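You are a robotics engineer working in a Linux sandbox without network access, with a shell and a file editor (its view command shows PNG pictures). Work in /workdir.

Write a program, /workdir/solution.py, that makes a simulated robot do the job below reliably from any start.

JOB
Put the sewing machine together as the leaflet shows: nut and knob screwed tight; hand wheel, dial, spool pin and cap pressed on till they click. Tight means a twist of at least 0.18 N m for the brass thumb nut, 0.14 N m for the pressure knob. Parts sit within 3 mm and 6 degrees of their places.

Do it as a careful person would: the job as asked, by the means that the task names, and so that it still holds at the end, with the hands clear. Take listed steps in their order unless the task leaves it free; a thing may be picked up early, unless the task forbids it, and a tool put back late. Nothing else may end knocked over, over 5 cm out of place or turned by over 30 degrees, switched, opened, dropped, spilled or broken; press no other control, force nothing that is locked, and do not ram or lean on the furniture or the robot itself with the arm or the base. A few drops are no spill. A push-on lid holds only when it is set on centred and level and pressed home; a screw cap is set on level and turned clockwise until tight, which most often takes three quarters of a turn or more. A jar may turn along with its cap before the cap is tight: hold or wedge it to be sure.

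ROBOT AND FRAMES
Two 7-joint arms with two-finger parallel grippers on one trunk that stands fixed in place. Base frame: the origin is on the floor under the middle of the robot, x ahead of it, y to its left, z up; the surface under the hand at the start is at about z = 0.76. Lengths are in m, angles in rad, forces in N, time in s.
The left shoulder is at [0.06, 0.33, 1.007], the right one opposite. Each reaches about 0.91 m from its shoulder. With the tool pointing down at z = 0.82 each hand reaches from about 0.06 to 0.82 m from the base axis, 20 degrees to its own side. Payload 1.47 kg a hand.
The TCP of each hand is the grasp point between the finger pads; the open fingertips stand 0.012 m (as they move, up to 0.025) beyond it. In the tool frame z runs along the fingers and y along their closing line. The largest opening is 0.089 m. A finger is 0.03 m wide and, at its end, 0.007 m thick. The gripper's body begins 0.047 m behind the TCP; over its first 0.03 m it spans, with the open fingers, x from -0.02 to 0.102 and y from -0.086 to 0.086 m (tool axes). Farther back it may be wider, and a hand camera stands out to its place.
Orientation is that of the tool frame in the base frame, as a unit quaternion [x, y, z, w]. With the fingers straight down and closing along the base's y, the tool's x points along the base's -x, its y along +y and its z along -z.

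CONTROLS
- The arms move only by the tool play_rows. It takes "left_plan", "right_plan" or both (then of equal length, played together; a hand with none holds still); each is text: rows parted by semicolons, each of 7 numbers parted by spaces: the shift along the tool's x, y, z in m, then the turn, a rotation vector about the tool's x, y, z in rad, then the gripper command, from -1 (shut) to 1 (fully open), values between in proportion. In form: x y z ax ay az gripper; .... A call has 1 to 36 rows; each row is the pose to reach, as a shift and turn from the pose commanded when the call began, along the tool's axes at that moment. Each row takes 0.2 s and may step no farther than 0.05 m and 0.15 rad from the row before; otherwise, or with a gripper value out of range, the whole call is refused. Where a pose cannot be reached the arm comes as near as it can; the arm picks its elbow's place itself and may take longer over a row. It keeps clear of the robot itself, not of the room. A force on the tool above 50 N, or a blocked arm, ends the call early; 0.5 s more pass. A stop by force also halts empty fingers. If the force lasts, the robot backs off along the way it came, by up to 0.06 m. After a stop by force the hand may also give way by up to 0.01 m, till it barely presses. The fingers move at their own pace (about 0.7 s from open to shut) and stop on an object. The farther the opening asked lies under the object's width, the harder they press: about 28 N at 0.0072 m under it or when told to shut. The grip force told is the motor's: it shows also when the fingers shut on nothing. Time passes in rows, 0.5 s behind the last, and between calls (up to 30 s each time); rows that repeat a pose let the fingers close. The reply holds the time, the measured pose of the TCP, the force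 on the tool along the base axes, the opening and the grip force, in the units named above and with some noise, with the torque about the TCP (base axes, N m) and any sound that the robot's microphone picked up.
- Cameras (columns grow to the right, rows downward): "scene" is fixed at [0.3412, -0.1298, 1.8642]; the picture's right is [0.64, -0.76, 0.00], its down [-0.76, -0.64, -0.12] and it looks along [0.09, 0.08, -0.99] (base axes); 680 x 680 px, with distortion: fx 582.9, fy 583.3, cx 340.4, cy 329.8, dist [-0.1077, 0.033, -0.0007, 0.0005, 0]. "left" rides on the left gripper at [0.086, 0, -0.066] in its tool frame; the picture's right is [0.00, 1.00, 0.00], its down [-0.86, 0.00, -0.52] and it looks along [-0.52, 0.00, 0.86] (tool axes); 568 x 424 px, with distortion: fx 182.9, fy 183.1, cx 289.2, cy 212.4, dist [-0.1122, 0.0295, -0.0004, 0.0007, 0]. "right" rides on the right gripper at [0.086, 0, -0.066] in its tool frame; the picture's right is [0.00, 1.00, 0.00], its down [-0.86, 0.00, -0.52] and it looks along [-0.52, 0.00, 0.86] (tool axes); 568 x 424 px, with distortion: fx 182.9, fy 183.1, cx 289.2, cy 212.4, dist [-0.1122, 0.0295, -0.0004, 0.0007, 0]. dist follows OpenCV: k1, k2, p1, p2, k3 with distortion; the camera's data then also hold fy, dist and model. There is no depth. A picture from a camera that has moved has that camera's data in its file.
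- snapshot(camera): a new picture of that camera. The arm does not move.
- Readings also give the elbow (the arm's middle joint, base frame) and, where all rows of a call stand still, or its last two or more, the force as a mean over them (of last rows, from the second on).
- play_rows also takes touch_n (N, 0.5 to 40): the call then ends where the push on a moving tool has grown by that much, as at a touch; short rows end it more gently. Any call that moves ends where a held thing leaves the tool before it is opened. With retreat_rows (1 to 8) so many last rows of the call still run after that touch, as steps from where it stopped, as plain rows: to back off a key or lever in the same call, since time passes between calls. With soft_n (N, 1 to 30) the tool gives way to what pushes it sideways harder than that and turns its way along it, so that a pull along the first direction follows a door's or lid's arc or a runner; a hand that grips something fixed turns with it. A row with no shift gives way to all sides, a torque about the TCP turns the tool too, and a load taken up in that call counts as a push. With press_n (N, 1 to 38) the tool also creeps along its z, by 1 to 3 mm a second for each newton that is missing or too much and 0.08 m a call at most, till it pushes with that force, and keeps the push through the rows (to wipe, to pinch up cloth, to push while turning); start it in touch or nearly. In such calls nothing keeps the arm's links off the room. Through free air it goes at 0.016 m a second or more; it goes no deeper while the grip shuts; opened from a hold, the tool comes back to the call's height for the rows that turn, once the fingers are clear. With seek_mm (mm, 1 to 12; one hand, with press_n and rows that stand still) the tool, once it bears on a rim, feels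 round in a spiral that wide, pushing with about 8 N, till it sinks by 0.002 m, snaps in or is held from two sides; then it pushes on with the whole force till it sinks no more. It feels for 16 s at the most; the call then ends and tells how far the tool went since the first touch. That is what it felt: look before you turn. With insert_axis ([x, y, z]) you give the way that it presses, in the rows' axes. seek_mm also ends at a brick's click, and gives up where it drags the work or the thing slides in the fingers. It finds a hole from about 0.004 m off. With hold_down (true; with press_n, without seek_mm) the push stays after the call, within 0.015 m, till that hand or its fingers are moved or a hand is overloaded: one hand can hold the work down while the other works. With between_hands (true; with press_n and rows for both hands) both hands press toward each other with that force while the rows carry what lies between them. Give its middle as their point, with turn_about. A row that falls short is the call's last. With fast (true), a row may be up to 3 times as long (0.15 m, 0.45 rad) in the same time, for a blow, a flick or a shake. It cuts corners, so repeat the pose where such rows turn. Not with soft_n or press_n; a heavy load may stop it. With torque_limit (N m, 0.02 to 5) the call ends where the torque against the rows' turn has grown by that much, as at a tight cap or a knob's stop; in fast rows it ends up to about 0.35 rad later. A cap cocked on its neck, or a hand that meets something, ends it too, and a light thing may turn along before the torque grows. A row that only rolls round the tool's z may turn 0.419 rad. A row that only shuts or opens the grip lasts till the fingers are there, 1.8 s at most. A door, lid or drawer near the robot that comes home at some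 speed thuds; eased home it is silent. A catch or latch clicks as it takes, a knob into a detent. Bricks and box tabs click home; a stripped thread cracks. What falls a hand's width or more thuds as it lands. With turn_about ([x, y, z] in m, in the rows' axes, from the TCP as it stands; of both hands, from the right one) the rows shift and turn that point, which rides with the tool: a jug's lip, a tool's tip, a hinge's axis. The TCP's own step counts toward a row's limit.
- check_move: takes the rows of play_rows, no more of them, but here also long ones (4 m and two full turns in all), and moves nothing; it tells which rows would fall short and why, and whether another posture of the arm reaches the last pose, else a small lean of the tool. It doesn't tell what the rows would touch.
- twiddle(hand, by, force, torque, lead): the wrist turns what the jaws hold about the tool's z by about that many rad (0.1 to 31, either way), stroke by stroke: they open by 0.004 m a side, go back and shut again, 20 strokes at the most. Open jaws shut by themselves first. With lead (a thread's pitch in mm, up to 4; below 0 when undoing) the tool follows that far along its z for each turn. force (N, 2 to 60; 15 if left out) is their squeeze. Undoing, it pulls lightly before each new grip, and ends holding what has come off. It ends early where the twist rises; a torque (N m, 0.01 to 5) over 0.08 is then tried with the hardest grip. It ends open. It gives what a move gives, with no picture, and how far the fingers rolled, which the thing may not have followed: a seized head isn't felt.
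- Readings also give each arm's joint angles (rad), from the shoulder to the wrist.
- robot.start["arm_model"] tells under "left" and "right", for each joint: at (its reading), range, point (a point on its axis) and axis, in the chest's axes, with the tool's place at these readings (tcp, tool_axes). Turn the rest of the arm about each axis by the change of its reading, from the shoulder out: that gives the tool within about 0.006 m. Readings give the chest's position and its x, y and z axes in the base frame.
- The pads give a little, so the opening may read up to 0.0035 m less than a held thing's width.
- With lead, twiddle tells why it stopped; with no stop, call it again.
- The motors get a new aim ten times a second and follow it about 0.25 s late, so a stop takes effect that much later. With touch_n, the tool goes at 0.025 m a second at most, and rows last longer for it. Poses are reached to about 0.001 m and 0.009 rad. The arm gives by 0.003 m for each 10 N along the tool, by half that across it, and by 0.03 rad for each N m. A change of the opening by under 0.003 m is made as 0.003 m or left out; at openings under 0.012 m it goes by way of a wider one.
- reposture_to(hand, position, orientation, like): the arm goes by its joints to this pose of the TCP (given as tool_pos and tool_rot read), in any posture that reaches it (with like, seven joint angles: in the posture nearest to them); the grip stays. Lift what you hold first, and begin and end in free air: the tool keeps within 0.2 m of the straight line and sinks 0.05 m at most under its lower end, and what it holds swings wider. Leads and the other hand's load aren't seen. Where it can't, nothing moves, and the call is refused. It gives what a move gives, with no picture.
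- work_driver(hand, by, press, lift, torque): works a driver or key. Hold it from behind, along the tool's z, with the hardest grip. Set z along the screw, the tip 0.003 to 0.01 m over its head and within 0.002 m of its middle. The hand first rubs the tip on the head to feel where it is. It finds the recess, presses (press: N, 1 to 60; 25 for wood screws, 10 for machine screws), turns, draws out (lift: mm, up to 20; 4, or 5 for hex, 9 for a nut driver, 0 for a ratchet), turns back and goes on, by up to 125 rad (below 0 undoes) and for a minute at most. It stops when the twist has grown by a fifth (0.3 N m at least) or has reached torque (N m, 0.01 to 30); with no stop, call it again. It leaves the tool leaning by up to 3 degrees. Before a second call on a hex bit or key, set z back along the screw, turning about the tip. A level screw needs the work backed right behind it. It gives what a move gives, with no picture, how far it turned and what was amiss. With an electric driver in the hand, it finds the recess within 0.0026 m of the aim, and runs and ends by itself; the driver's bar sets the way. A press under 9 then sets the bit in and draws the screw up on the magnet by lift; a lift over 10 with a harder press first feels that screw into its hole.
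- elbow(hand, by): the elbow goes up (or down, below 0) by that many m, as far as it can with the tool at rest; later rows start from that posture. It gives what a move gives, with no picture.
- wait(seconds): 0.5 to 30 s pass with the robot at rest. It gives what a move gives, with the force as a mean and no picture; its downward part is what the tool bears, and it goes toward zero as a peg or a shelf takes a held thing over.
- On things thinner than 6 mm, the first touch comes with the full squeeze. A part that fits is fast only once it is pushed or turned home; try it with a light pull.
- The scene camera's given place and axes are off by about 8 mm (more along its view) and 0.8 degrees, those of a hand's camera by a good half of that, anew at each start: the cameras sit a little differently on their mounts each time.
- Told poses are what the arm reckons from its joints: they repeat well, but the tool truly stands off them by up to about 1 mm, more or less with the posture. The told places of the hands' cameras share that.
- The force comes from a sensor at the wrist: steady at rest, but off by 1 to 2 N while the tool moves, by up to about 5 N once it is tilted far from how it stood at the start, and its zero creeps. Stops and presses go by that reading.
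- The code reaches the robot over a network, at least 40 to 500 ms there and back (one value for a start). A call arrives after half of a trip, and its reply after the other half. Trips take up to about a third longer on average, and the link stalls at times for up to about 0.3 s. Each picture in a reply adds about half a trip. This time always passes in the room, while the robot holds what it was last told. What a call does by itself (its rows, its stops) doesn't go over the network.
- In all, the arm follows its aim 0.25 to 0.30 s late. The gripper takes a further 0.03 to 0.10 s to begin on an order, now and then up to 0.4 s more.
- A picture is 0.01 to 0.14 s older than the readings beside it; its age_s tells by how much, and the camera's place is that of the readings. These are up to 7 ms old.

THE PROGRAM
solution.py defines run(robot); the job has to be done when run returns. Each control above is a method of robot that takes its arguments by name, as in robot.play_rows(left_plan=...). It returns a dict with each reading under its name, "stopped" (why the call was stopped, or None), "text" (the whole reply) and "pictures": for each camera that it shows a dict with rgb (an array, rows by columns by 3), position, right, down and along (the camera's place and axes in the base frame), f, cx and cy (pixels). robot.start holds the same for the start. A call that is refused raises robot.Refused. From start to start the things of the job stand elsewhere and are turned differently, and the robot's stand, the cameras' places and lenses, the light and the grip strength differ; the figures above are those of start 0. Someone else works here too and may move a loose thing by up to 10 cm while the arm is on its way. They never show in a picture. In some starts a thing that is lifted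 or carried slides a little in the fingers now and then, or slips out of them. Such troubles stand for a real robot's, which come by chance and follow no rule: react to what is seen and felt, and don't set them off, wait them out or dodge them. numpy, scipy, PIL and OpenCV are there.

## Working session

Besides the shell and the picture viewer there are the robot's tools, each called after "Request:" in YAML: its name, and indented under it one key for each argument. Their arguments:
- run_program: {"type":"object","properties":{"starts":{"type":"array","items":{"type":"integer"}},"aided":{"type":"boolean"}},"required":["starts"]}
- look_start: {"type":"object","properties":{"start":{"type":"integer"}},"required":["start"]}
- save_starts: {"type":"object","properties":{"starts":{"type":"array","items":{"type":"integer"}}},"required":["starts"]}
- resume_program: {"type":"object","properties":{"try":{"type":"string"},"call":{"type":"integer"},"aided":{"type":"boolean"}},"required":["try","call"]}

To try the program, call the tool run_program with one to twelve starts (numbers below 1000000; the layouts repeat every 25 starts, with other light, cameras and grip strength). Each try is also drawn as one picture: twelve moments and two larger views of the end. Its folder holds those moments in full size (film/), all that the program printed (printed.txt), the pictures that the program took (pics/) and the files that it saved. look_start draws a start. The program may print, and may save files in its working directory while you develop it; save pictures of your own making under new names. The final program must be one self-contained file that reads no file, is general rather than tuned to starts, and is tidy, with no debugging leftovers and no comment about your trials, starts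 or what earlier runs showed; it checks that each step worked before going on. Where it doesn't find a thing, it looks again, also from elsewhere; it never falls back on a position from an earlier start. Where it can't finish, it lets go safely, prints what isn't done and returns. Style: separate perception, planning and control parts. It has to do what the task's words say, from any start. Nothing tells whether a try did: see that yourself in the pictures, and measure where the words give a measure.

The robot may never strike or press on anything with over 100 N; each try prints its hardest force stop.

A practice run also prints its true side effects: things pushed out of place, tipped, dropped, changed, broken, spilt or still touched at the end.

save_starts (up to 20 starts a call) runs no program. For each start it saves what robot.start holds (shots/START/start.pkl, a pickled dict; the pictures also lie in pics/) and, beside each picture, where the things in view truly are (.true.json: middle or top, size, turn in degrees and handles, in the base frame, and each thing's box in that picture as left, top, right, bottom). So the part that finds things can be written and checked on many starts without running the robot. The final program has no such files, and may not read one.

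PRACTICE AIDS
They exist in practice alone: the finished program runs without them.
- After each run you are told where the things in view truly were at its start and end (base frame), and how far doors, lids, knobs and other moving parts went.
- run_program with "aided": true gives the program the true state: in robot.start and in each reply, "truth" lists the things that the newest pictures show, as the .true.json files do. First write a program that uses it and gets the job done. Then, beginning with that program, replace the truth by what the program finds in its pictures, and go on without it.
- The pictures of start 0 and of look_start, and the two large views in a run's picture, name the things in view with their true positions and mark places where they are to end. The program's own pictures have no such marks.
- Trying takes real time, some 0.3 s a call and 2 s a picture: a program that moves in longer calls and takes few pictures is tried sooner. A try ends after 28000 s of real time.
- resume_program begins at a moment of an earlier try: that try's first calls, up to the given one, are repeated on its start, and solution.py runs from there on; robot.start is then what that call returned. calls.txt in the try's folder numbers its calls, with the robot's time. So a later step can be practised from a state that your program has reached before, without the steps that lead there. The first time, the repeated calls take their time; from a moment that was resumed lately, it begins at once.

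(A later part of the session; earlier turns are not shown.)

```bash
cd /workdir/dev; wc -l *.py; cat build.sh; cat cfg.json; cat p0_head.py; cat p1_kit.py
```

```text
    18 e1.py
    60 e2.py
    30 e3.py
    23 fake.py
    51 lib.py
    22 m1.py
    22 m2.py
    36 m3.py
    73 meas.py
    24 ortho.py
   357 p0_head.py
   348 p1_kit.py
   537 p2_fit.py
   431 p3_plan.py
   183 p4_ctrl.py
   430 p5_job.py
    39 q_collect.py
    53 q_dev.py
    29 vw.py
   104 xlib.py
  2870 total
#!/bin/bash
cd /workdir/dev; cat p[0-9]*.py "$@" > ../solution.py; python -m py_compile ../solution.py && wc -l ../solution.py
{"until":null,"state":null}
"""Assembles the toy sewing machine of the leaflet with two arms.

Layout of this file:
  1. geometry    frames, and the shapes of the parts, the kit's board and the hand
  2. perception  fits those shapes to the edges and colours in the pictures
  3. planning    kinematics, clearance, and the choice of hand, grasp and path
  4. control     guarded moves, gripping and feeling parts into place
  5. the job     the leaflet's steps in their order, each checked before the next

Lengths are in metres, except in the shape tables, which are in millimetres.
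"""
import copy
import functools
import math

import cv2
import numpy as np
from scipy import linalg, ndimage
from scipy.spatial.transform import Rotation

MM = 0.001
DEG = math.pi / 180
X, Y, Z = np.eye(3)
HANDS = ("left", "right")


# =============================================================================
# 1. Geometry
# =============================================================================

def unit(v):
    v = np.asarray(v, float)
    return v / (np.linalg.norm(v, axis=-1, keepdims=True) + 1e-12)


def turn(vector):
    """Rotation matrix of a rotation vector."""
    return cv2.Rodrigues(np.asarray(vector, float))[0]


def turn_vector(matrix):
    return Rotation.from_matrix(matrix).as_rotvec()


def turn_between(a, b):
    """The shortest rotation that takes direction a to direction b."""
    a, b = unit(a), unit(b)
    axis = np.cross(a, b)
    if np.linalg.norm(axis) < 1e-6:
        axis = np.cross(a, Y if abs(a[1]) < 0.9 else X)
    return turn(unit(axis) * angle_between(a, b))


def angle_between(a, b):
    return math.acos(np.clip(unit(a) @ unit(b), -1, 1))


def frame(position=(0, 0, 0), axes=None):
    pose = np.eye(4)
    pose[:3, 3] = position
    if axes is not None:
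        pose[:3, :3] = axes
    return pose


def frame_mm(position, axis=Z):
    return frame(np.asarray(position, float) * MM, turn_between(Z, axis))


def inverse(pose):
    return frame(-pose[:3, :3].T @ pose[:3, 3], pose[:3, :3].T)


def carry(pose, points):
    return points @ pose[:3, :3].T + pose[:3, 3]


def shifted(pose, shift):
    return frame(pose[:3, 3] + shift, pose[:3, :3])


def nudged(pose, step):
    """The pose after a shift and a turn about its own origin, both along the outer axes."""
    return frame(pose[:3, 3] + step[:3], turn(step[3:]) @ pose[:3, :3])


def difference(pose, origin):
    """The step that nudges origin onto pose."""
    return np.r_[pose[:3, 3] - origin[:3, 3], turn_vector(pose[:3, :3] @ origin[:3, :3].T)]


def nearest_rotation(matrix):
    left, _, right = np.linalg.svd(matrix)
    return left @ right


def between(a, b, share):
    return nudged(a, share * difference(b, a))


def grid(*ranges):
    return np.stack(np.meshgrid(*ranges, indexing="ij"), -1).reshape(-1, len(ranges))


def heading(angle):
    return np.array([math.cos(angle), math.sin(angle), 0.0])


class Solids:
    """A set of boxes and cylinders (round about their own z), for sight lines and clearance."""

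    def __init__(self, poses=(), halves=(), rounds=()):
        self.poses = np.reshape(poses, (-1, 4, 4))
        self.halves = np.reshape(halves, (-1, 3))
        self.rounds = np.array(rounds, bool)

    def __add__(self, other):
        return Solids(np.r_[self.poses, other.poses], np.r_[self.halves, other.halves],
                      np.r_[self.rounds, other.rounds])

    def at(self, pose):
        return Solids(pose @ self.poses, self.halves, self.rounds)

    def subset(self, keep):
        return Solids(self.poses[keep], self.halves[keep], self.rounds[keep])

    def local(self, points):
        return (points[None] - self.poses[:, None, :3, 3]) @ self.poses[:, :3, :3]

    def distances(self, points):
        """Signed distance from each solid (rows) to each point (columns)."""
        p = np.abs(self.local(points))
        p[self.rounds, :, 0] = np.hypot(p[self.rounds, :, 0], p[self.rounds, :, 1])
        p[self.rounds, :, 1] = -1.0
        p -= self.halves[:, None]
        inside = np.minimum(np.maximum(np.maximum(p[..., 0], p[..., 1]), p[..., 2]), 0)
        np.maximum(p, 0, out=p)
        return np.sqrt(np.einsum("kni,kni->kn", p, p)) + inside

    def clearance(self, points):
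        return self.distances(points).min(0, initial=1.0)

    def near(self, point, radius):
        return self.subset(self.distances(point[None])[:, 0] < radius)

    def heights(self, points):
        """The top of the highest upright solid at each of the places."""
        over = (np.abs(self.local(points)[..., :2]) <= self.halves[:, None, :2]).all(-1)
        return np.where(over, (self.poses[:, 2, 3] + self.halves[:, 2])[:, None], 0).max(0, initial=0)

    def hide(self, points, eye):
        """Which of the points can't be seen from the eye."""
        if not len(self.poses) or not len(points):
            return np.zeros(len(points), bool)
        start = self.local(points)
        ray = self.local(eye[None]) - start + 1e-12
        half = self.halves[:, None] - 0.3 * MM
        a, b = (-half - start) / ray, (half - start) / ray
        enter, leave = np.minimum(a, b).max(-1), np.maximum(a, b).min(-1)
        o, d = start[self.rounds, :, :2], ray[self.rounds, :, :2]
        dd, od = (d * d).sum(-1), (o * d).sum(-1)
        square = od * od - dd * ((o * o).sum(-1) - half[self.rounds, :, 0] ** 2)
        root = np.sign(square) * np.sqrt(np.abs(square))
        enter[self.rounds] = np.maximum(enter[self.rounds], (-od - root) / dd)
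        leave[self.rounds] = np.minimum(leave[self.rounds], (-od + root) / dd)
        return ((enter < leave) & (leave > 0) & (enter < 1)).any(0)


class Shape:
    """A rigid thing in its own frame: edge samples, coloured skin samples and solids.

    An edge sample has a point, a tangent, the normals of the two faces that meet there, the
    radius to which it is rounded, a side (+1 or -1 on the outline of a rod, else 0), a length
    and a weight.  A skin sample has a point, a normal and an area.  The building methods take
    millimetres.
    """

    def __init__(self, spacing=2.0):
        self.spacing = spacing
        self.edges = np.zeros((0, 16))
        self.skin = np.zeros((0, 7))
        self.paints = np.zeros(0, object)
        self.solids = Solids()

    def _edge(self, at, points, tangent, n1, n2, length, bevel=0.0, side=0, weight=1.0):
        rows = np.zeros((len(points), 16))
        rows[:, :3] = carry(at, points * MM)
        for column, direction in ((3, tangent), (6, n1), (9, n2)):
            rows[:, column:column + 3] = unit(direction) @ at[:3, :3].T
        rows[:, 12:] = bevel * MM, side, length / len(points) * MM, weight
        self.edges = np.r_[self.edges, rows]

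    def _skin(self, at, points, normal, paint, area):
        if paint:
            normals = np.broadcast_to(unit(normal) @ at[:3, :3].T, points.shape)
            areas = np.full(len(points), area * MM ** 2 / len(points))
            self.skin = np.r_[self.skin, np.c_[carry(at, points * MM), normals, areas]]
            self.paints = np.r_[self.paints, [paint] * len(points)]

    def _sheet(self, a, b, normal, paint, spacing=None):
        """Skin over the flat rectangle with those opposite corners."""
        points = grid(*(self._between(p, q, spacing or 2 * self.spacing) for p, q in zip(a, b)))
        self._skin(np.eye(4), points, normal, paint, np.prod(np.sort(np.abs(np.subtract(b, a)))[1:]))

    def _between(self, a, b, spacing=None):
        a, b = np.asarray(a, float), np.asarray(b, float)
        count = max(1, round(np.linalg.norm(b - a) / (spacing or self.spacing) + 0.013))
        return a + np.multiply.outer((np.arange(count) + 0.5) / count, b - a)

    def _around(self, radius, start=0.0, end=2 * math.pi, spacing=None):
        spacing = min(spacing or self.spacing, 0.5 * radius + 0.1) / (radius + 0.1)
        angles = self._between(start, end, spacing)
        return np.c_[np.cos(angles), np.sin(angles), 0 * angles]

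    def line(self, a, b, n1=Z, n2=None, bevel=0.0, weight=1.0):
        along = np.subtract(b, a)
        self._edge(np.eye(4), self._between(a, b), along, n1, n1 if n2 is None else n2,
                   np.linalg.norm(along), bevel, weight=weight)
        return self

    def circle(self, centre, radius, axis=Z, n1=(0, 1), n2=(0, 1), bevel=0.0, weight=1.0,
               arc=(0.0, 2 * math.pi)):
        """A round edge; its faces' normals are given as (outward, along the axis)."""
        out = self._around(radius, *arc)
        self._edge(frame_mm(centre, axis), out * radius, np.cross(Z, out),
                   n1[0] * out + n1[1] * Z, n2[0] * out + n2[1] * Z,
                   radius * (arc[1] - arc[0]), bevel, weight=weight)
        return self

    def rectangle(self, x, y, z, weight=1.0):
        """The outline of a level patch that faces up."""
        corners = [(x[0], y[0], z), (x[1], y[0], z), (x[1], y[1], z), (x[0], y[1], z)]
        for a, b in zip(corners, corners[1:] + corners[:1]):
            self.line(a, b, weight=weight)
        return self

    def spot(self, centre, radius, axis=Z, paint="hole", weight=1.0):
        """The mouth of a hole, or a round mark."""
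        points = self._around(0.4 * radius, spacing=3.0) * 0.4 * radius
        self._skin(frame_mm(centre, axis), points, Z, paint, math.pi * radius ** 2)
        return self.circle(centre, radius, axis, weight=weight)

    def box(self, x, y, z, shrink=0.0):
        low, high = np.array([x, y, z], float).T * MM
        half = (high - low) / 2 - shrink * MM
        self.solids += Solids(frame((low + high) / 2), half, [False])
        return self

    def cylinder(self, centre, radius, z, axis=Z):
        pose = frame_mm(centre, axis) @ frame_mm((0, 0, (z[0] + z[1]) / 2))
        self.solids += Solids(pose, np.array([radius, radius, (z[1] - z[0]) / 2]) * MM, [True])
        return self

    def lathe(self, profile, centre=(0, 0, 0), axis=Z):
        """A round body.  The profile runs up its outside, in rows of (radius, height, weight of
        the edge there, paint of the face that follows)."""
        at = frame_mm(centre, axis)
        knots = np.array([row[:2] for row in profile], float)
        normals = unit(np.diff(knots, axis=0)[:, ::-1] * [1, -1])
        for i, (radius, height, weight, paint) in enumerate(profile):
            if weight:
                self.circle(carry(at, Z * height * MM) / MM, radius, axis, normals[max(i - 1, 0)],
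                            normals[min(i, len(normals) - 1)], weight=weight)
            if i == len(normals):
                break
            (next_radius, next_height), normal = knots[i + 1], normals[i]
            if normal[0] > 0.99:
                self.cylinder(centre, min(radius, next_radius), (height, next_height), axis)
                if next_height - height >= 2.5:
                    for side in (-1, 1):
                        self._edge(at, self._between(Z * height, Z * next_height), Z, X, X,
                                   next_height - height, (radius + next_radius) / 2, side)
            rings = self._between(knots[i], knots[i + 1], 2 * self.spacing)
            band = np.linalg.norm(knots[i + 1] - knots[i]) / len(rings)
            for r, z in rings:
                out = self._around(r, spacing=2 * self.spacing)
                self._skin(at, out * r + Z * z, normal[0] * out + normal[1] * Z, paint, 2 * math.pi * r * band)
        return self

    def block(self, x, y, z, paint=None, corner=0.0, bevel=0.0, weights=(1.0, 1.0, 1.0),
              solid=True):
        """A block with upright corners rounded by corner and level edges rounded by bevel.
        The weights are those of its bottom, upright and top edges."""
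        centres = [(x[1] - corner, y[1] - corner), (x[0] + corner, y[1] - corner),
                   (x[0] + corner, y[0] + corner), (x[1] - corner, y[0] + corner)]
        for i, centre in enumerate(centres):
            before, out = heading(i * math.pi / 2), heading((i + 1) * math.pi / 2)
            a, b = np.r_[centre, 0] + corner * out, np.r_[centres[(i + 1) % 4], 0] + corner * out
            for height, up, weight in ((z[0], -1, weights[0]), (z[1], 1, weights[2])):
                if weight:
                    self.line(a + Z * height, b + Z * height, out, up * Z, bevel, weight)
                    if corner > 2.5:
                        self.circle((*centre, height), corner, Z, (1, 0), (0, up), bevel, weight,
                                    (i * math.pi / 2, (i + 1) * math.pi / 2))
            if weights[1]:
                tip = a + corner * before
                self.line(tip + Z * (z[0] + bevel), tip + Z * (z[1] - bevel), before, out, corner,
                          weights[1])
            self._sheet(a + Z * (z[0] + bevel), b + Z * (z[1] - bevel), out, paint)
        inset = 0.3 * corner + bevel
        for height, up in ((z[0], -Z), (z[1], Z)):
            self._sheet((x[0] + inset, y[0] + inset, height), (x[1] - inset, y[1] - inset, height), up, paint)
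        return self.box(x, y, z, 0.3 * bevel) if solid and corner <= bevel else (
            self._rounded_solid(x, y, z, corner, bevel) if solid else self)

    def _rounded_solid(self, x, y, z, corner, bevel):
        cut = 0.6 * corner
        self.box((x[0] + cut, x[1] - cut), y, z, 0.3 * bevel)
        return self.box(x, (y[0] + cut, y[1] - cut), z, 0.3 * bevel)

    def patch(self, x, y, z, paint, spacing=None):
        """Repaints a level patch, seen from above; with no paint, it just wipes it."""
        sx, sy, up = self.skin[:, [0, 1, 5]].T
        keep = ~((sx > x[0] * MM) & (sx < x[1] * MM) & (sy > y[0] * MM) & (sy < y[1] * MM) & (up > 0.9))
        self.skin, self.paints = self.skin[keep], self.paints[keep]
        self._sheet((x[0], y[0], z), (x[1], y[1], z), Z, paint, spacing)
        return self

    def joined(self, other, pose):
        """This shape and another, which has that pose in its frame, as one."""
        both = Shape(self.spacing)
        edges, skin = other.edges.copy(), other.skin.copy()
        for rows, directions in ((edges, (3, 6, 9)), (skin, (3,))):
            rows[:, :3] = carry(pose, rows[:, :3])
            for column in directions:
                rows[:, column:column + 3] = rows[:, column:column + 3] @ pose[:3, :3].T
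        both.edges, both.skin = np.r_[self.edges, edges], np.r_[self.skin, skin]
        both.paints, both.solids = np.r_[self.paints, other.paints], self.solids + other.solids.at(pose)
        return both

    def hull(self):
        """Points spread over the whole surface."""
< truncated lines 358-434 >
...ock((-10, 10), (-13.9, 13.9), (0, 12.9), "brass", 1.5, 0.5)
    for y in (-13, 0, 13):
        s.patch((-9.5, 9.5), (y - 1.8, y + 1.8), 15, None)
        s.block((-9, 9), (y - 1.1, y + 1.1), (12.9, 15), "steel", weights=(0, 0, 0.3))
    for y in (-8, 8):
        s.patch((-3.3, 3.3), (y - 3.3, y + 3.3), 12.9, None)
    for y, (z, up) in ((y, end) for y in (-8, 8) for end in ((12.9, Z), (0, -Z))):
        s.spot((0, y, z), 2.76, up)
    return s


def bobbin_shape():
    s = Shape(1.5).lathe([(3.4, 0, 0, "steel"), (10.1, 0, 1, None), (10.1, 0.8, 0, None),
                          (9.3, 0.8, 0, "pink"), (9.3, 11.2, 0, None), (10.1, 11.2, 0, None),
                          (10.1, 12, 1, "steel"), (3.4, 12, 0, None)])
    return s.spot((0, 0, 12), 2.95).spot((0, 0, 0), 2.95, -Z)


def plate_shape():
    s = Shape(3.0).block((-45.6, 45.6), (-29.1, 29.1), (0, 4.2), "steel", 0.5, 0.5)
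    s.block((-35, 3), (-21.9, -12.1), (4.2, 15.7), "steel", weights=(0.5, 1, 0))
    s.block((-35, 3), (-20.7, -13.3), (15.7, 16.7), "steel", weights=(0, 0, 1))
    for y in (-12.5, 0, 12.5):
        s.patch((11, 33), (y - 2, y + 2), 4.2, None).rectangle((12, 32.3), (y - 1.44, y + 1.44), 4.2)
    return s.spot((6, 0, 4.2), 2.0)


def arm_shape():
    s = Shape(3.0).block((-22.2, 22.2), (-24, 156), (76.4, 115.5), "teal", 4.8, 4.8, (0, 0, 1))
    for side in (-1, 1):
        s.line((22.2 * side, 36, 76.4), (22.2 * side, 148.4, 76.4), side * X, -Z, 1.5)
    s.block((-22.2, 22.2), (-24, 24), (0, 112), "teal", 4.8, 0, (0.3, 1, 0))
    s.block((-28.6, 28.6), (148.4, 192.3), (43, 120.6), "teal", 6.6, 6.6)
    s.patch((-11, 11), (15, 113), 115.5, None)
    s.rectangle((-9.9, 9.9), (16.6, 111.6), 115.5).rectangle((-3.1, 3.1), (16.6, 111.6), 115.5)
    s.spot((0, 0, 115.5), 4.63).spot((-14.3, 170.3, 120.6), 3.75).circle((-14.3, 170.3, 120.6), 5.95)
    s.spot((-22.2, 104.8, 94.5), 3.42, -X).spot((0, -24, 90), 4.4, -Y)
    s.lathe([(2.7, 120.6, 0, None), (2.7, 131.6, 1, None), (0, 131.6, 0, None)], (15.6, 170.2, 0))
    s.lathe([(2.6, 115.5, 0, None), (2.6, 121.3, 0, None), (1, 123.3, 1, None)], (0, 128.1, 0))
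    return s.box((-20, 20), (158, 182), (2, 43))


def cover_shape():
    s = Shape(3.0).block((-19.1, 19.1), (-22.1, 142.1), (0, 10), "cream", 8.3)
    s.patch((-8, 8), (90, 106), 10, None)
    for y, radius in ((0, 4.6), (52, 3.17), (128, 3.5)):
        s.patch((-radius, radius), (y - radius, y + radius), 10, None).spot((0, y, 10), radius)
    s.spot((0, 0, 0), 4.6, -Z).spot((0, 128, 0), 3.5, -Z)
    return s.lathe([(6.9, 10, 0, None), (6.9, 12.9, 1, "steel"), (2.48, 12.9, 0, "steel"),
                    (2.48, 25.2, 0, None), (1.2, 27.2, 1, None), (0, 27.2, 0, None)], (0, 98, 0))


def knob_shape():
    return Shape(1.5).lathe([(0, 0, 0, "black"), (11.8, 0, 0.5, None), (12.5, 0.7, 0.5, "black"),
                             (12.5, 12.5, 1, "black"), (10.9, 16.3, 1, "black"), (0, 16.3, 0, None)])


def nut_shape():
    s = Shape(1.5).lathe([(4.6, 0, 0, "brass"), (9, 0, 0.5, "brass"), (9, 4.6, 0, "brass"),
                          (13.5, 4.6, 1, "brass"), (13.5, 13.35, 0, None), (12.85, 14, 1, "brass"),
                          (4.6, 14, 0, None)])
    return s.spot((0, 0, 14), 4.1).spot((0, 0, 0), 4.1, -Z)


def bar_shape():
    return Shape(1.5).lathe([(0, -108, 0, None), (0.8, -108, 0, None), (0.8, -85, 0, None),
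                             (3, -85, 0, "steel"), (3, 0, 0, None), (7, 0, 1, "steel"),
                             (7, 15, 1, None), (5, 17, 1, "steel"), (0, 17, 0, None)])


def pin_shape():
    return Shape(1.5).lathe([(0, -9, 0, None), (1.5, -9, 0.5, None), (2.8, -7, 0, "steel"),
                             (2.8, 0, 0, None), (8, 0, 1, None), (8, 3.5, 1, "steel"),
                             (3.05, 3.5, 0, "steel"), (3.05, 46, 0, None), (2.1, 48, 0, "steel"),
                             (2.1, 55, 0, None), (1, 56.5, 1, None), (0, 56.5, 0, None)])


def dial_shape():
    return Shape(1.5).lathe([(0, -10.5, 0, None), (1.5, -10.5, 1, None), (3, -8.5, 0, "steel"),
                             (3, 0, 0, "red"), (13.9, 0, 1, "red"), (13.9, 17.3, 0, None),
                             (12.9, 19.3, 1, "red"), (0, 19.3, 0, None)])


def wheel_shape():
    s = Shape(2.0).lathe([(0, -13, 0, None), (2, -13, 1, None), (3.7, -11, 0, "steel"),
                          (3.7, 0, 0, "cream"), (32.9, 0, 1, "cream"), (36, 3, 1, "steel"),
                          (36, 15.1, 1, "cream"), (32.9, 18.1, 1, "cream"), (0, 18.1, 0, None)])
    return s.circle((0, 0, 18.1), 27.8, weight=0.5)


def felt_shape():
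    s = Shape(1.5).lathe([(4.2, 0, 0, "green"), (13.9, 0, 1, "green"), (13.9, 4, 1, "green"),
                          (4.2, 4, 0, None)])
    return s.spot((0, 0, 4), 3.6, paint=None).spot((0, 0, 0), 3.6, -Z, None)


def reel_shape():
    s = Shape(1.5).lathe([(5, 0, 0, "pink"), (10.5, 0, 0, None), (12.4, 0, 1, None), (12.4, 2, 0, "pink"),
                          (12.4, 38, 0, None), (12.4, 40, 1, None), (10.5, 40, 0, "pink"), (5, 40, 0, None)])
    for z, up in ((40, Z), (0, -Z)):
        s.spot((0, 0, z), 3.5, up).circle((0, 0, z), 11, up, weight=0.5)
    return s


def cap_shape():
    s = Shape(1.5).lathe([(3, 0, 0, "white"), (12.05, 0, 1, "white"), (12.05, 8.6, 1, "white"),
                          (10.1, 12, 1, "white"), (0, 12, 0, None)])
    return s.spot((0, 0, 0), 2.4, -Z)


class Grip:
    """Two facing patches by which a part can be held.  In the grip's frame the fingers close
    along y, and the patches span x by z."""

    def __init__(self, width, z, x=(0, 0), y=0.0, spin=0.0):
        self.width = width * MM
        self.frame = frame((0, y * MM, 0), turn(Z * spin))
        spans = [np.linspace(a, b, min(max(round(2 * (b - a)), 1), 40)) for a, b in (x, z)]
        self.patch = grid(spans[0], [0], spans[1]) * MM


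class Part:
    """A piece of the machine: how it looks and is held, where it comes and where it belongs.

    spins: in how many turns about its z it is the same; flips: either end may be up.
    rack: its pose in the kit as packed, if it has one; seat: its pose on its carrier.
    depth: how far it slides to go home; clicks: it is pressed on; twist: what makes it tight;
    thread: the pitch and length of its thread.
    """

    def __init__(self, name, shape, grips, carrier, seat, depth, rack=None, spins=24, flips=False,
                 clicks=False, twist=0.0, thread=(0.0, 0.0), balance=None):
        self.name, self.shape, self.grips = name, shape, grips
        self.carrier, self.seat, self.depth, self.rack = carrier, seat, depth * MM, rack
        self.clicks, self.twist, self.flips, self.round = clicks, twist, flips, spins > 2
        self.pitch, self.thread = np.array(thread) * MM
        self.hull = shape.hull()
        self.middle = (self.hull.min(0) + self.hull.max(0)) / 2
        self.radius = np.linalg.norm(self.hull - self.middle, axis=1).max()
        self.balance = self.middle if balance is None else np.array(balance) * MM
        self.spins = np.array([frame(axes=turn(Z * 2 * math.pi * i / spins)) for i in range(spins)])
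        self.flip = frame(2 * self.middle[2] * Z, turn(Y * math.pi))
        self.stands = self.hull[:, 2].min() > -MM and self.radius < 0.1
        self.pose = None
        self.fast = not (clicks or twist)
        self.fitted = False


def kit_parts():
    """The parts in the order of the leaflet."""
    by_x = math.pi / 2
    bobbin, bobbin_grips = bobbin_shape(), [Grip(20.2, (0, 12))]
    return [
        Part("bobbin case", case_shape(), [Grip(31.8, (1.5, 9))], "bed", frame_mm((-26, 85, 18.4)), 5),
        Part("feed dog", dog_shape(), [Grip(27.8, (1, 12.5), (-8, 8)), Grip(20, (1, 12.5), (-12, 12), 0, by_x)],
             "bed", frame_mm((14, 85, 18.4)), 8, spins=2),
        Part("lower bobbin", bobbin, bobbin_grips, "bobbin case", frame_mm((0, 0, 2.4)), 7, flips=True),
        Part("needle plate", plate_shape(), [Grip(10, (5, 15.5), (-34, 2), -17)], "bed",
             frame_mm((-8, 85, 36)), 4, frame_mm((100, 195, 8)), spins=1),
        Part("machine arm", arm_shape(), [Grip(44.4, (82, 111), (30, 140), 0, by_x)], "bed",
             frame_mm((12, -85, 40)), 139.5, frame_mm((133, -85, 0)), spins=1, balance=(0, 79, 80)),
        Part("top cover", cover_shape(), [Grip(38.2, (0, 10), (-10, 130), 0, by_x)], "machine arm",
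             frame_mm((0, 0, 115.5)), 24, frame_mm((-125, -58, 8)), spins=1),
        Part("brass thumb nut", nut_shape(), [Grip(27, (4.6, 13.3))], "top cover",
             frame_mm((0, 0, 10.3)), 14, twist=0.18, thread=(1.25, 8)),
        Part("pressure knob", knob_shape(), [Grip(25, (1, 12.5))], "machine arm",
             frame_mm((15.6, 170.2, 120.6)), 11, twist=0.14, thread=(1.0, 6)),
        Part("needle bar", bar_shape(), [Grip(14, (0, 15))], "machine arm",
             frame_mm((-14.3, 170.3, 120.6)), 108, frame_mm((110, 280, 112.3)), balance=(0, 0, 0)),
        Part("spool pin", pin_shape(), [Grip(6.1, (5, 16))], "top cover", frame_mm((0, 52, 10)), 9,
             frame_mm((110, -285, 13)), clicks=True),
        Part("tension dial", dial_shape(), [Grip(27.8, (0, 17))], "machine arm",
             frame_mm((-22.2, 104.8, 94.5), -X), 10.5, frame_mm((-125.3, 200, 14), -X), clicks=True),
        Part("hand wheel", wheel_shape(), [Grip(72, (3, 15))], "machine arm",
             frame_mm((0, -24, 90), -Y), 13, frame_mm((111, -215.4, 36.3), -Y), clicks=True),
        Part("winder bobbin", bobbin, bobbin_grips, "top cover", frame_mm((0, 98, 12.9)), 14.3, flips=True),
        Part("felt pad", felt_shape(), [Grip(27.8, (0, 4))], "spool pin", frame_mm((0, 0, 3.5)), 53,
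             frame_mm((-125, -200, 8)), flips=True),
        Part("cotton reel", reel_shape(), [Grip(24.8, (2, 38))], "spool pin", frame_mm((0, 0, 7.5)), 49,
             flips=True),
        Part("spool cap", cap_shape(), [Grip(24.1, (0, 8.6))], "spool pin", frame_mm((0, 0, 47.5)), 9,
             clicks=True),
    ]


LENS = frame((0.0863, 0, -0.0666), turn(-Y * math.asin(0.517)) @ turn(Z * math.pi / 2))
FULL_OPENING = 0.089


def finger_reach(width):
    """How far the fingertips stand beyond the TCP; they swing forward as they shut."""
    return math.sqrt(0.055 ** 2 - (width / 2 - 0.0089) ** 2) - 0.0299


@functools.lru_cache(maxsize=None)
def gripper_boxes(width):
    """The hand at an opening in whole millimetres: boxes in the tool frame, each with the
    margin that is to be kept round it."""
    tip, inner = finger_reach(width * MM) / MM, width / 2
    boxes = []
    for side in (-1, 1):
        for x, y, z, margin in ((15, (0, 7), (-13, 0), 0), (15, (0, 12), (-42, -13), 0),
                                (14, (0, 20), (-58, -42), 1.5), (8, (10, 34), (-70, -50), 3),
                                (8, (25, 50 - 0.2 * inner), (-88, -60), 3)):
            boxes.append(((-x, x), sorted((side * (inner + y[0]), side * (inner + y[1]))),
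                          (tip + z[0], tip + z[1]), margin))
    return boxes + [((-22, 37), (-52, 52), (-80, -47), 4), ((-35, 38), (-50, 50), (-200, -80), 5),
                    ((-57, -30), (-18, 18), (-122, -80), 5), ((38, 80), (-8, 8), (-128, -88), 5),
                    ((74, 116), (-16, 16), (-100, -65), 5)]


@functools.lru_cache(maxsize=None)
def gripper_points(width):
    """Points over the hand's surface, with their margins."""
    points, margins = [], []
    for *spans, margin in gripper_boxes(width):
        ranges = [np.linspace(a, b, math.ceil((b - a) / (5 + 1.5 * margin)) + 1) for a, b in spans]
        block = grid(*ranges)
        points.append(block[((block == block.min(0)) | (block == block.max(0))).any(1)])
        margins.append(np.full(len(points[-1]), margin))
    return np.concatenate(points) * MM, np.concatenate(margins) * MM


@functools.lru_cache(maxsize=None)
def gripper_solids(width):
    """What of a hand stands in its own camera's way."""
    shape = Shape()
    for x, y, z, _ in gripper_boxes(width)[:-2]:
        shape.box(x, y, z, -0.9)
    return shape.solids


class World:
    """What is known of the kit and its parts."""

    def __init__(self):
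        self.board, self.bed = board_shape(), bed_shape()
        self.parts = {part.name: part for part in kit_parts()}
        self.kit = None
        self.bed_shift = np.eye(4)
        self.robot = Solids()

    def pose(self, name):
        return self.kit @ self.bed_shift if name == "bed" else self.parts[name].pose

    def goal(self, part):
        carrier = self.pose(part.carrier)
        return None if carrier is None else carrier @ part.seat

    def part_solids(self, *left_out):
        return sum((part.shape.solids.at(part.pose) for part in self.parts.values()
                    if part.pose is not None and part.name not in left_out), Solids())

    def solids(self, *left_out):
        bed = Solids() if "bed" in left_out else self.bed.solids.at(self.pose("bed"))
        return self.robot + self.board.solids.at(self.kit) + bed + self.part_solids(*left_out)

    def floor(self, points):
        """The height of what a loose part would lie on at these places."""
        solids = self.board.solids.at(self.kit) + self.bed.solids.at(self.pose("bed"))
        low = solids.poses[:, 2, 3] + solids.halves[:, 2] < self.kit[2, 3] + BED_HEIGHT + MM
        return np.maximum(solids.subset(low).heights(points), self.kit[2, 3] - BOARD_THICKNESS)

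    def allows(self, part, pose):
        """Whether a part could be there: over the table, and not sunk into it or the kit."""
        local = inverse(self.kit) @ pose
        return (carry(local, part.middle)[0] > TABLE_EDGE
                and self.board.solids.clearance(carry(local, part.hull[::5])).min() > -5 * MM)

    def carriers(self, part):
        """The names of all that the part is built on, down to the bed."""
        return ["bed"] if part.carrier == "bed" else [part.carrier] + self.carriers(self.parts[part.carrier])

    def riders(self, name):
        return [part for part in self.parts.values() if part.fitted and name in self.carriers(part)]

    def assembly(self, name):
        """The bed or a part with all that has been fitted to it, as one shape."""
        shape = self.bed if name == "bed" else self.parts[name].shape
        for part in self.riders(name):
            shape = shape.joined(part.shape, inverse(self.pose(name)) @ part.pose)
        return shape

    def move(self, name, pose):
        """Notes a new pose of the bed or a part; what is fitted to it goes along."""
        change = pose @ inverse(self.pose(name))
        for part in self.riders(name):
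            part.pose = change @ part.pose
        if name == "bed":
            self.bed_shift = inverse(self.kit) @ pose
        else:
            self.parts[name].pose = pose

    def seat_offset(self, part):
        """How far the part lies beside the axis of its seat, and how far before the seat."""
        offset = carry(inverse(self.goal(part)), part.pose[:3, 3])
        return np.linalg.norm(offset[:2]), offset[2]
```

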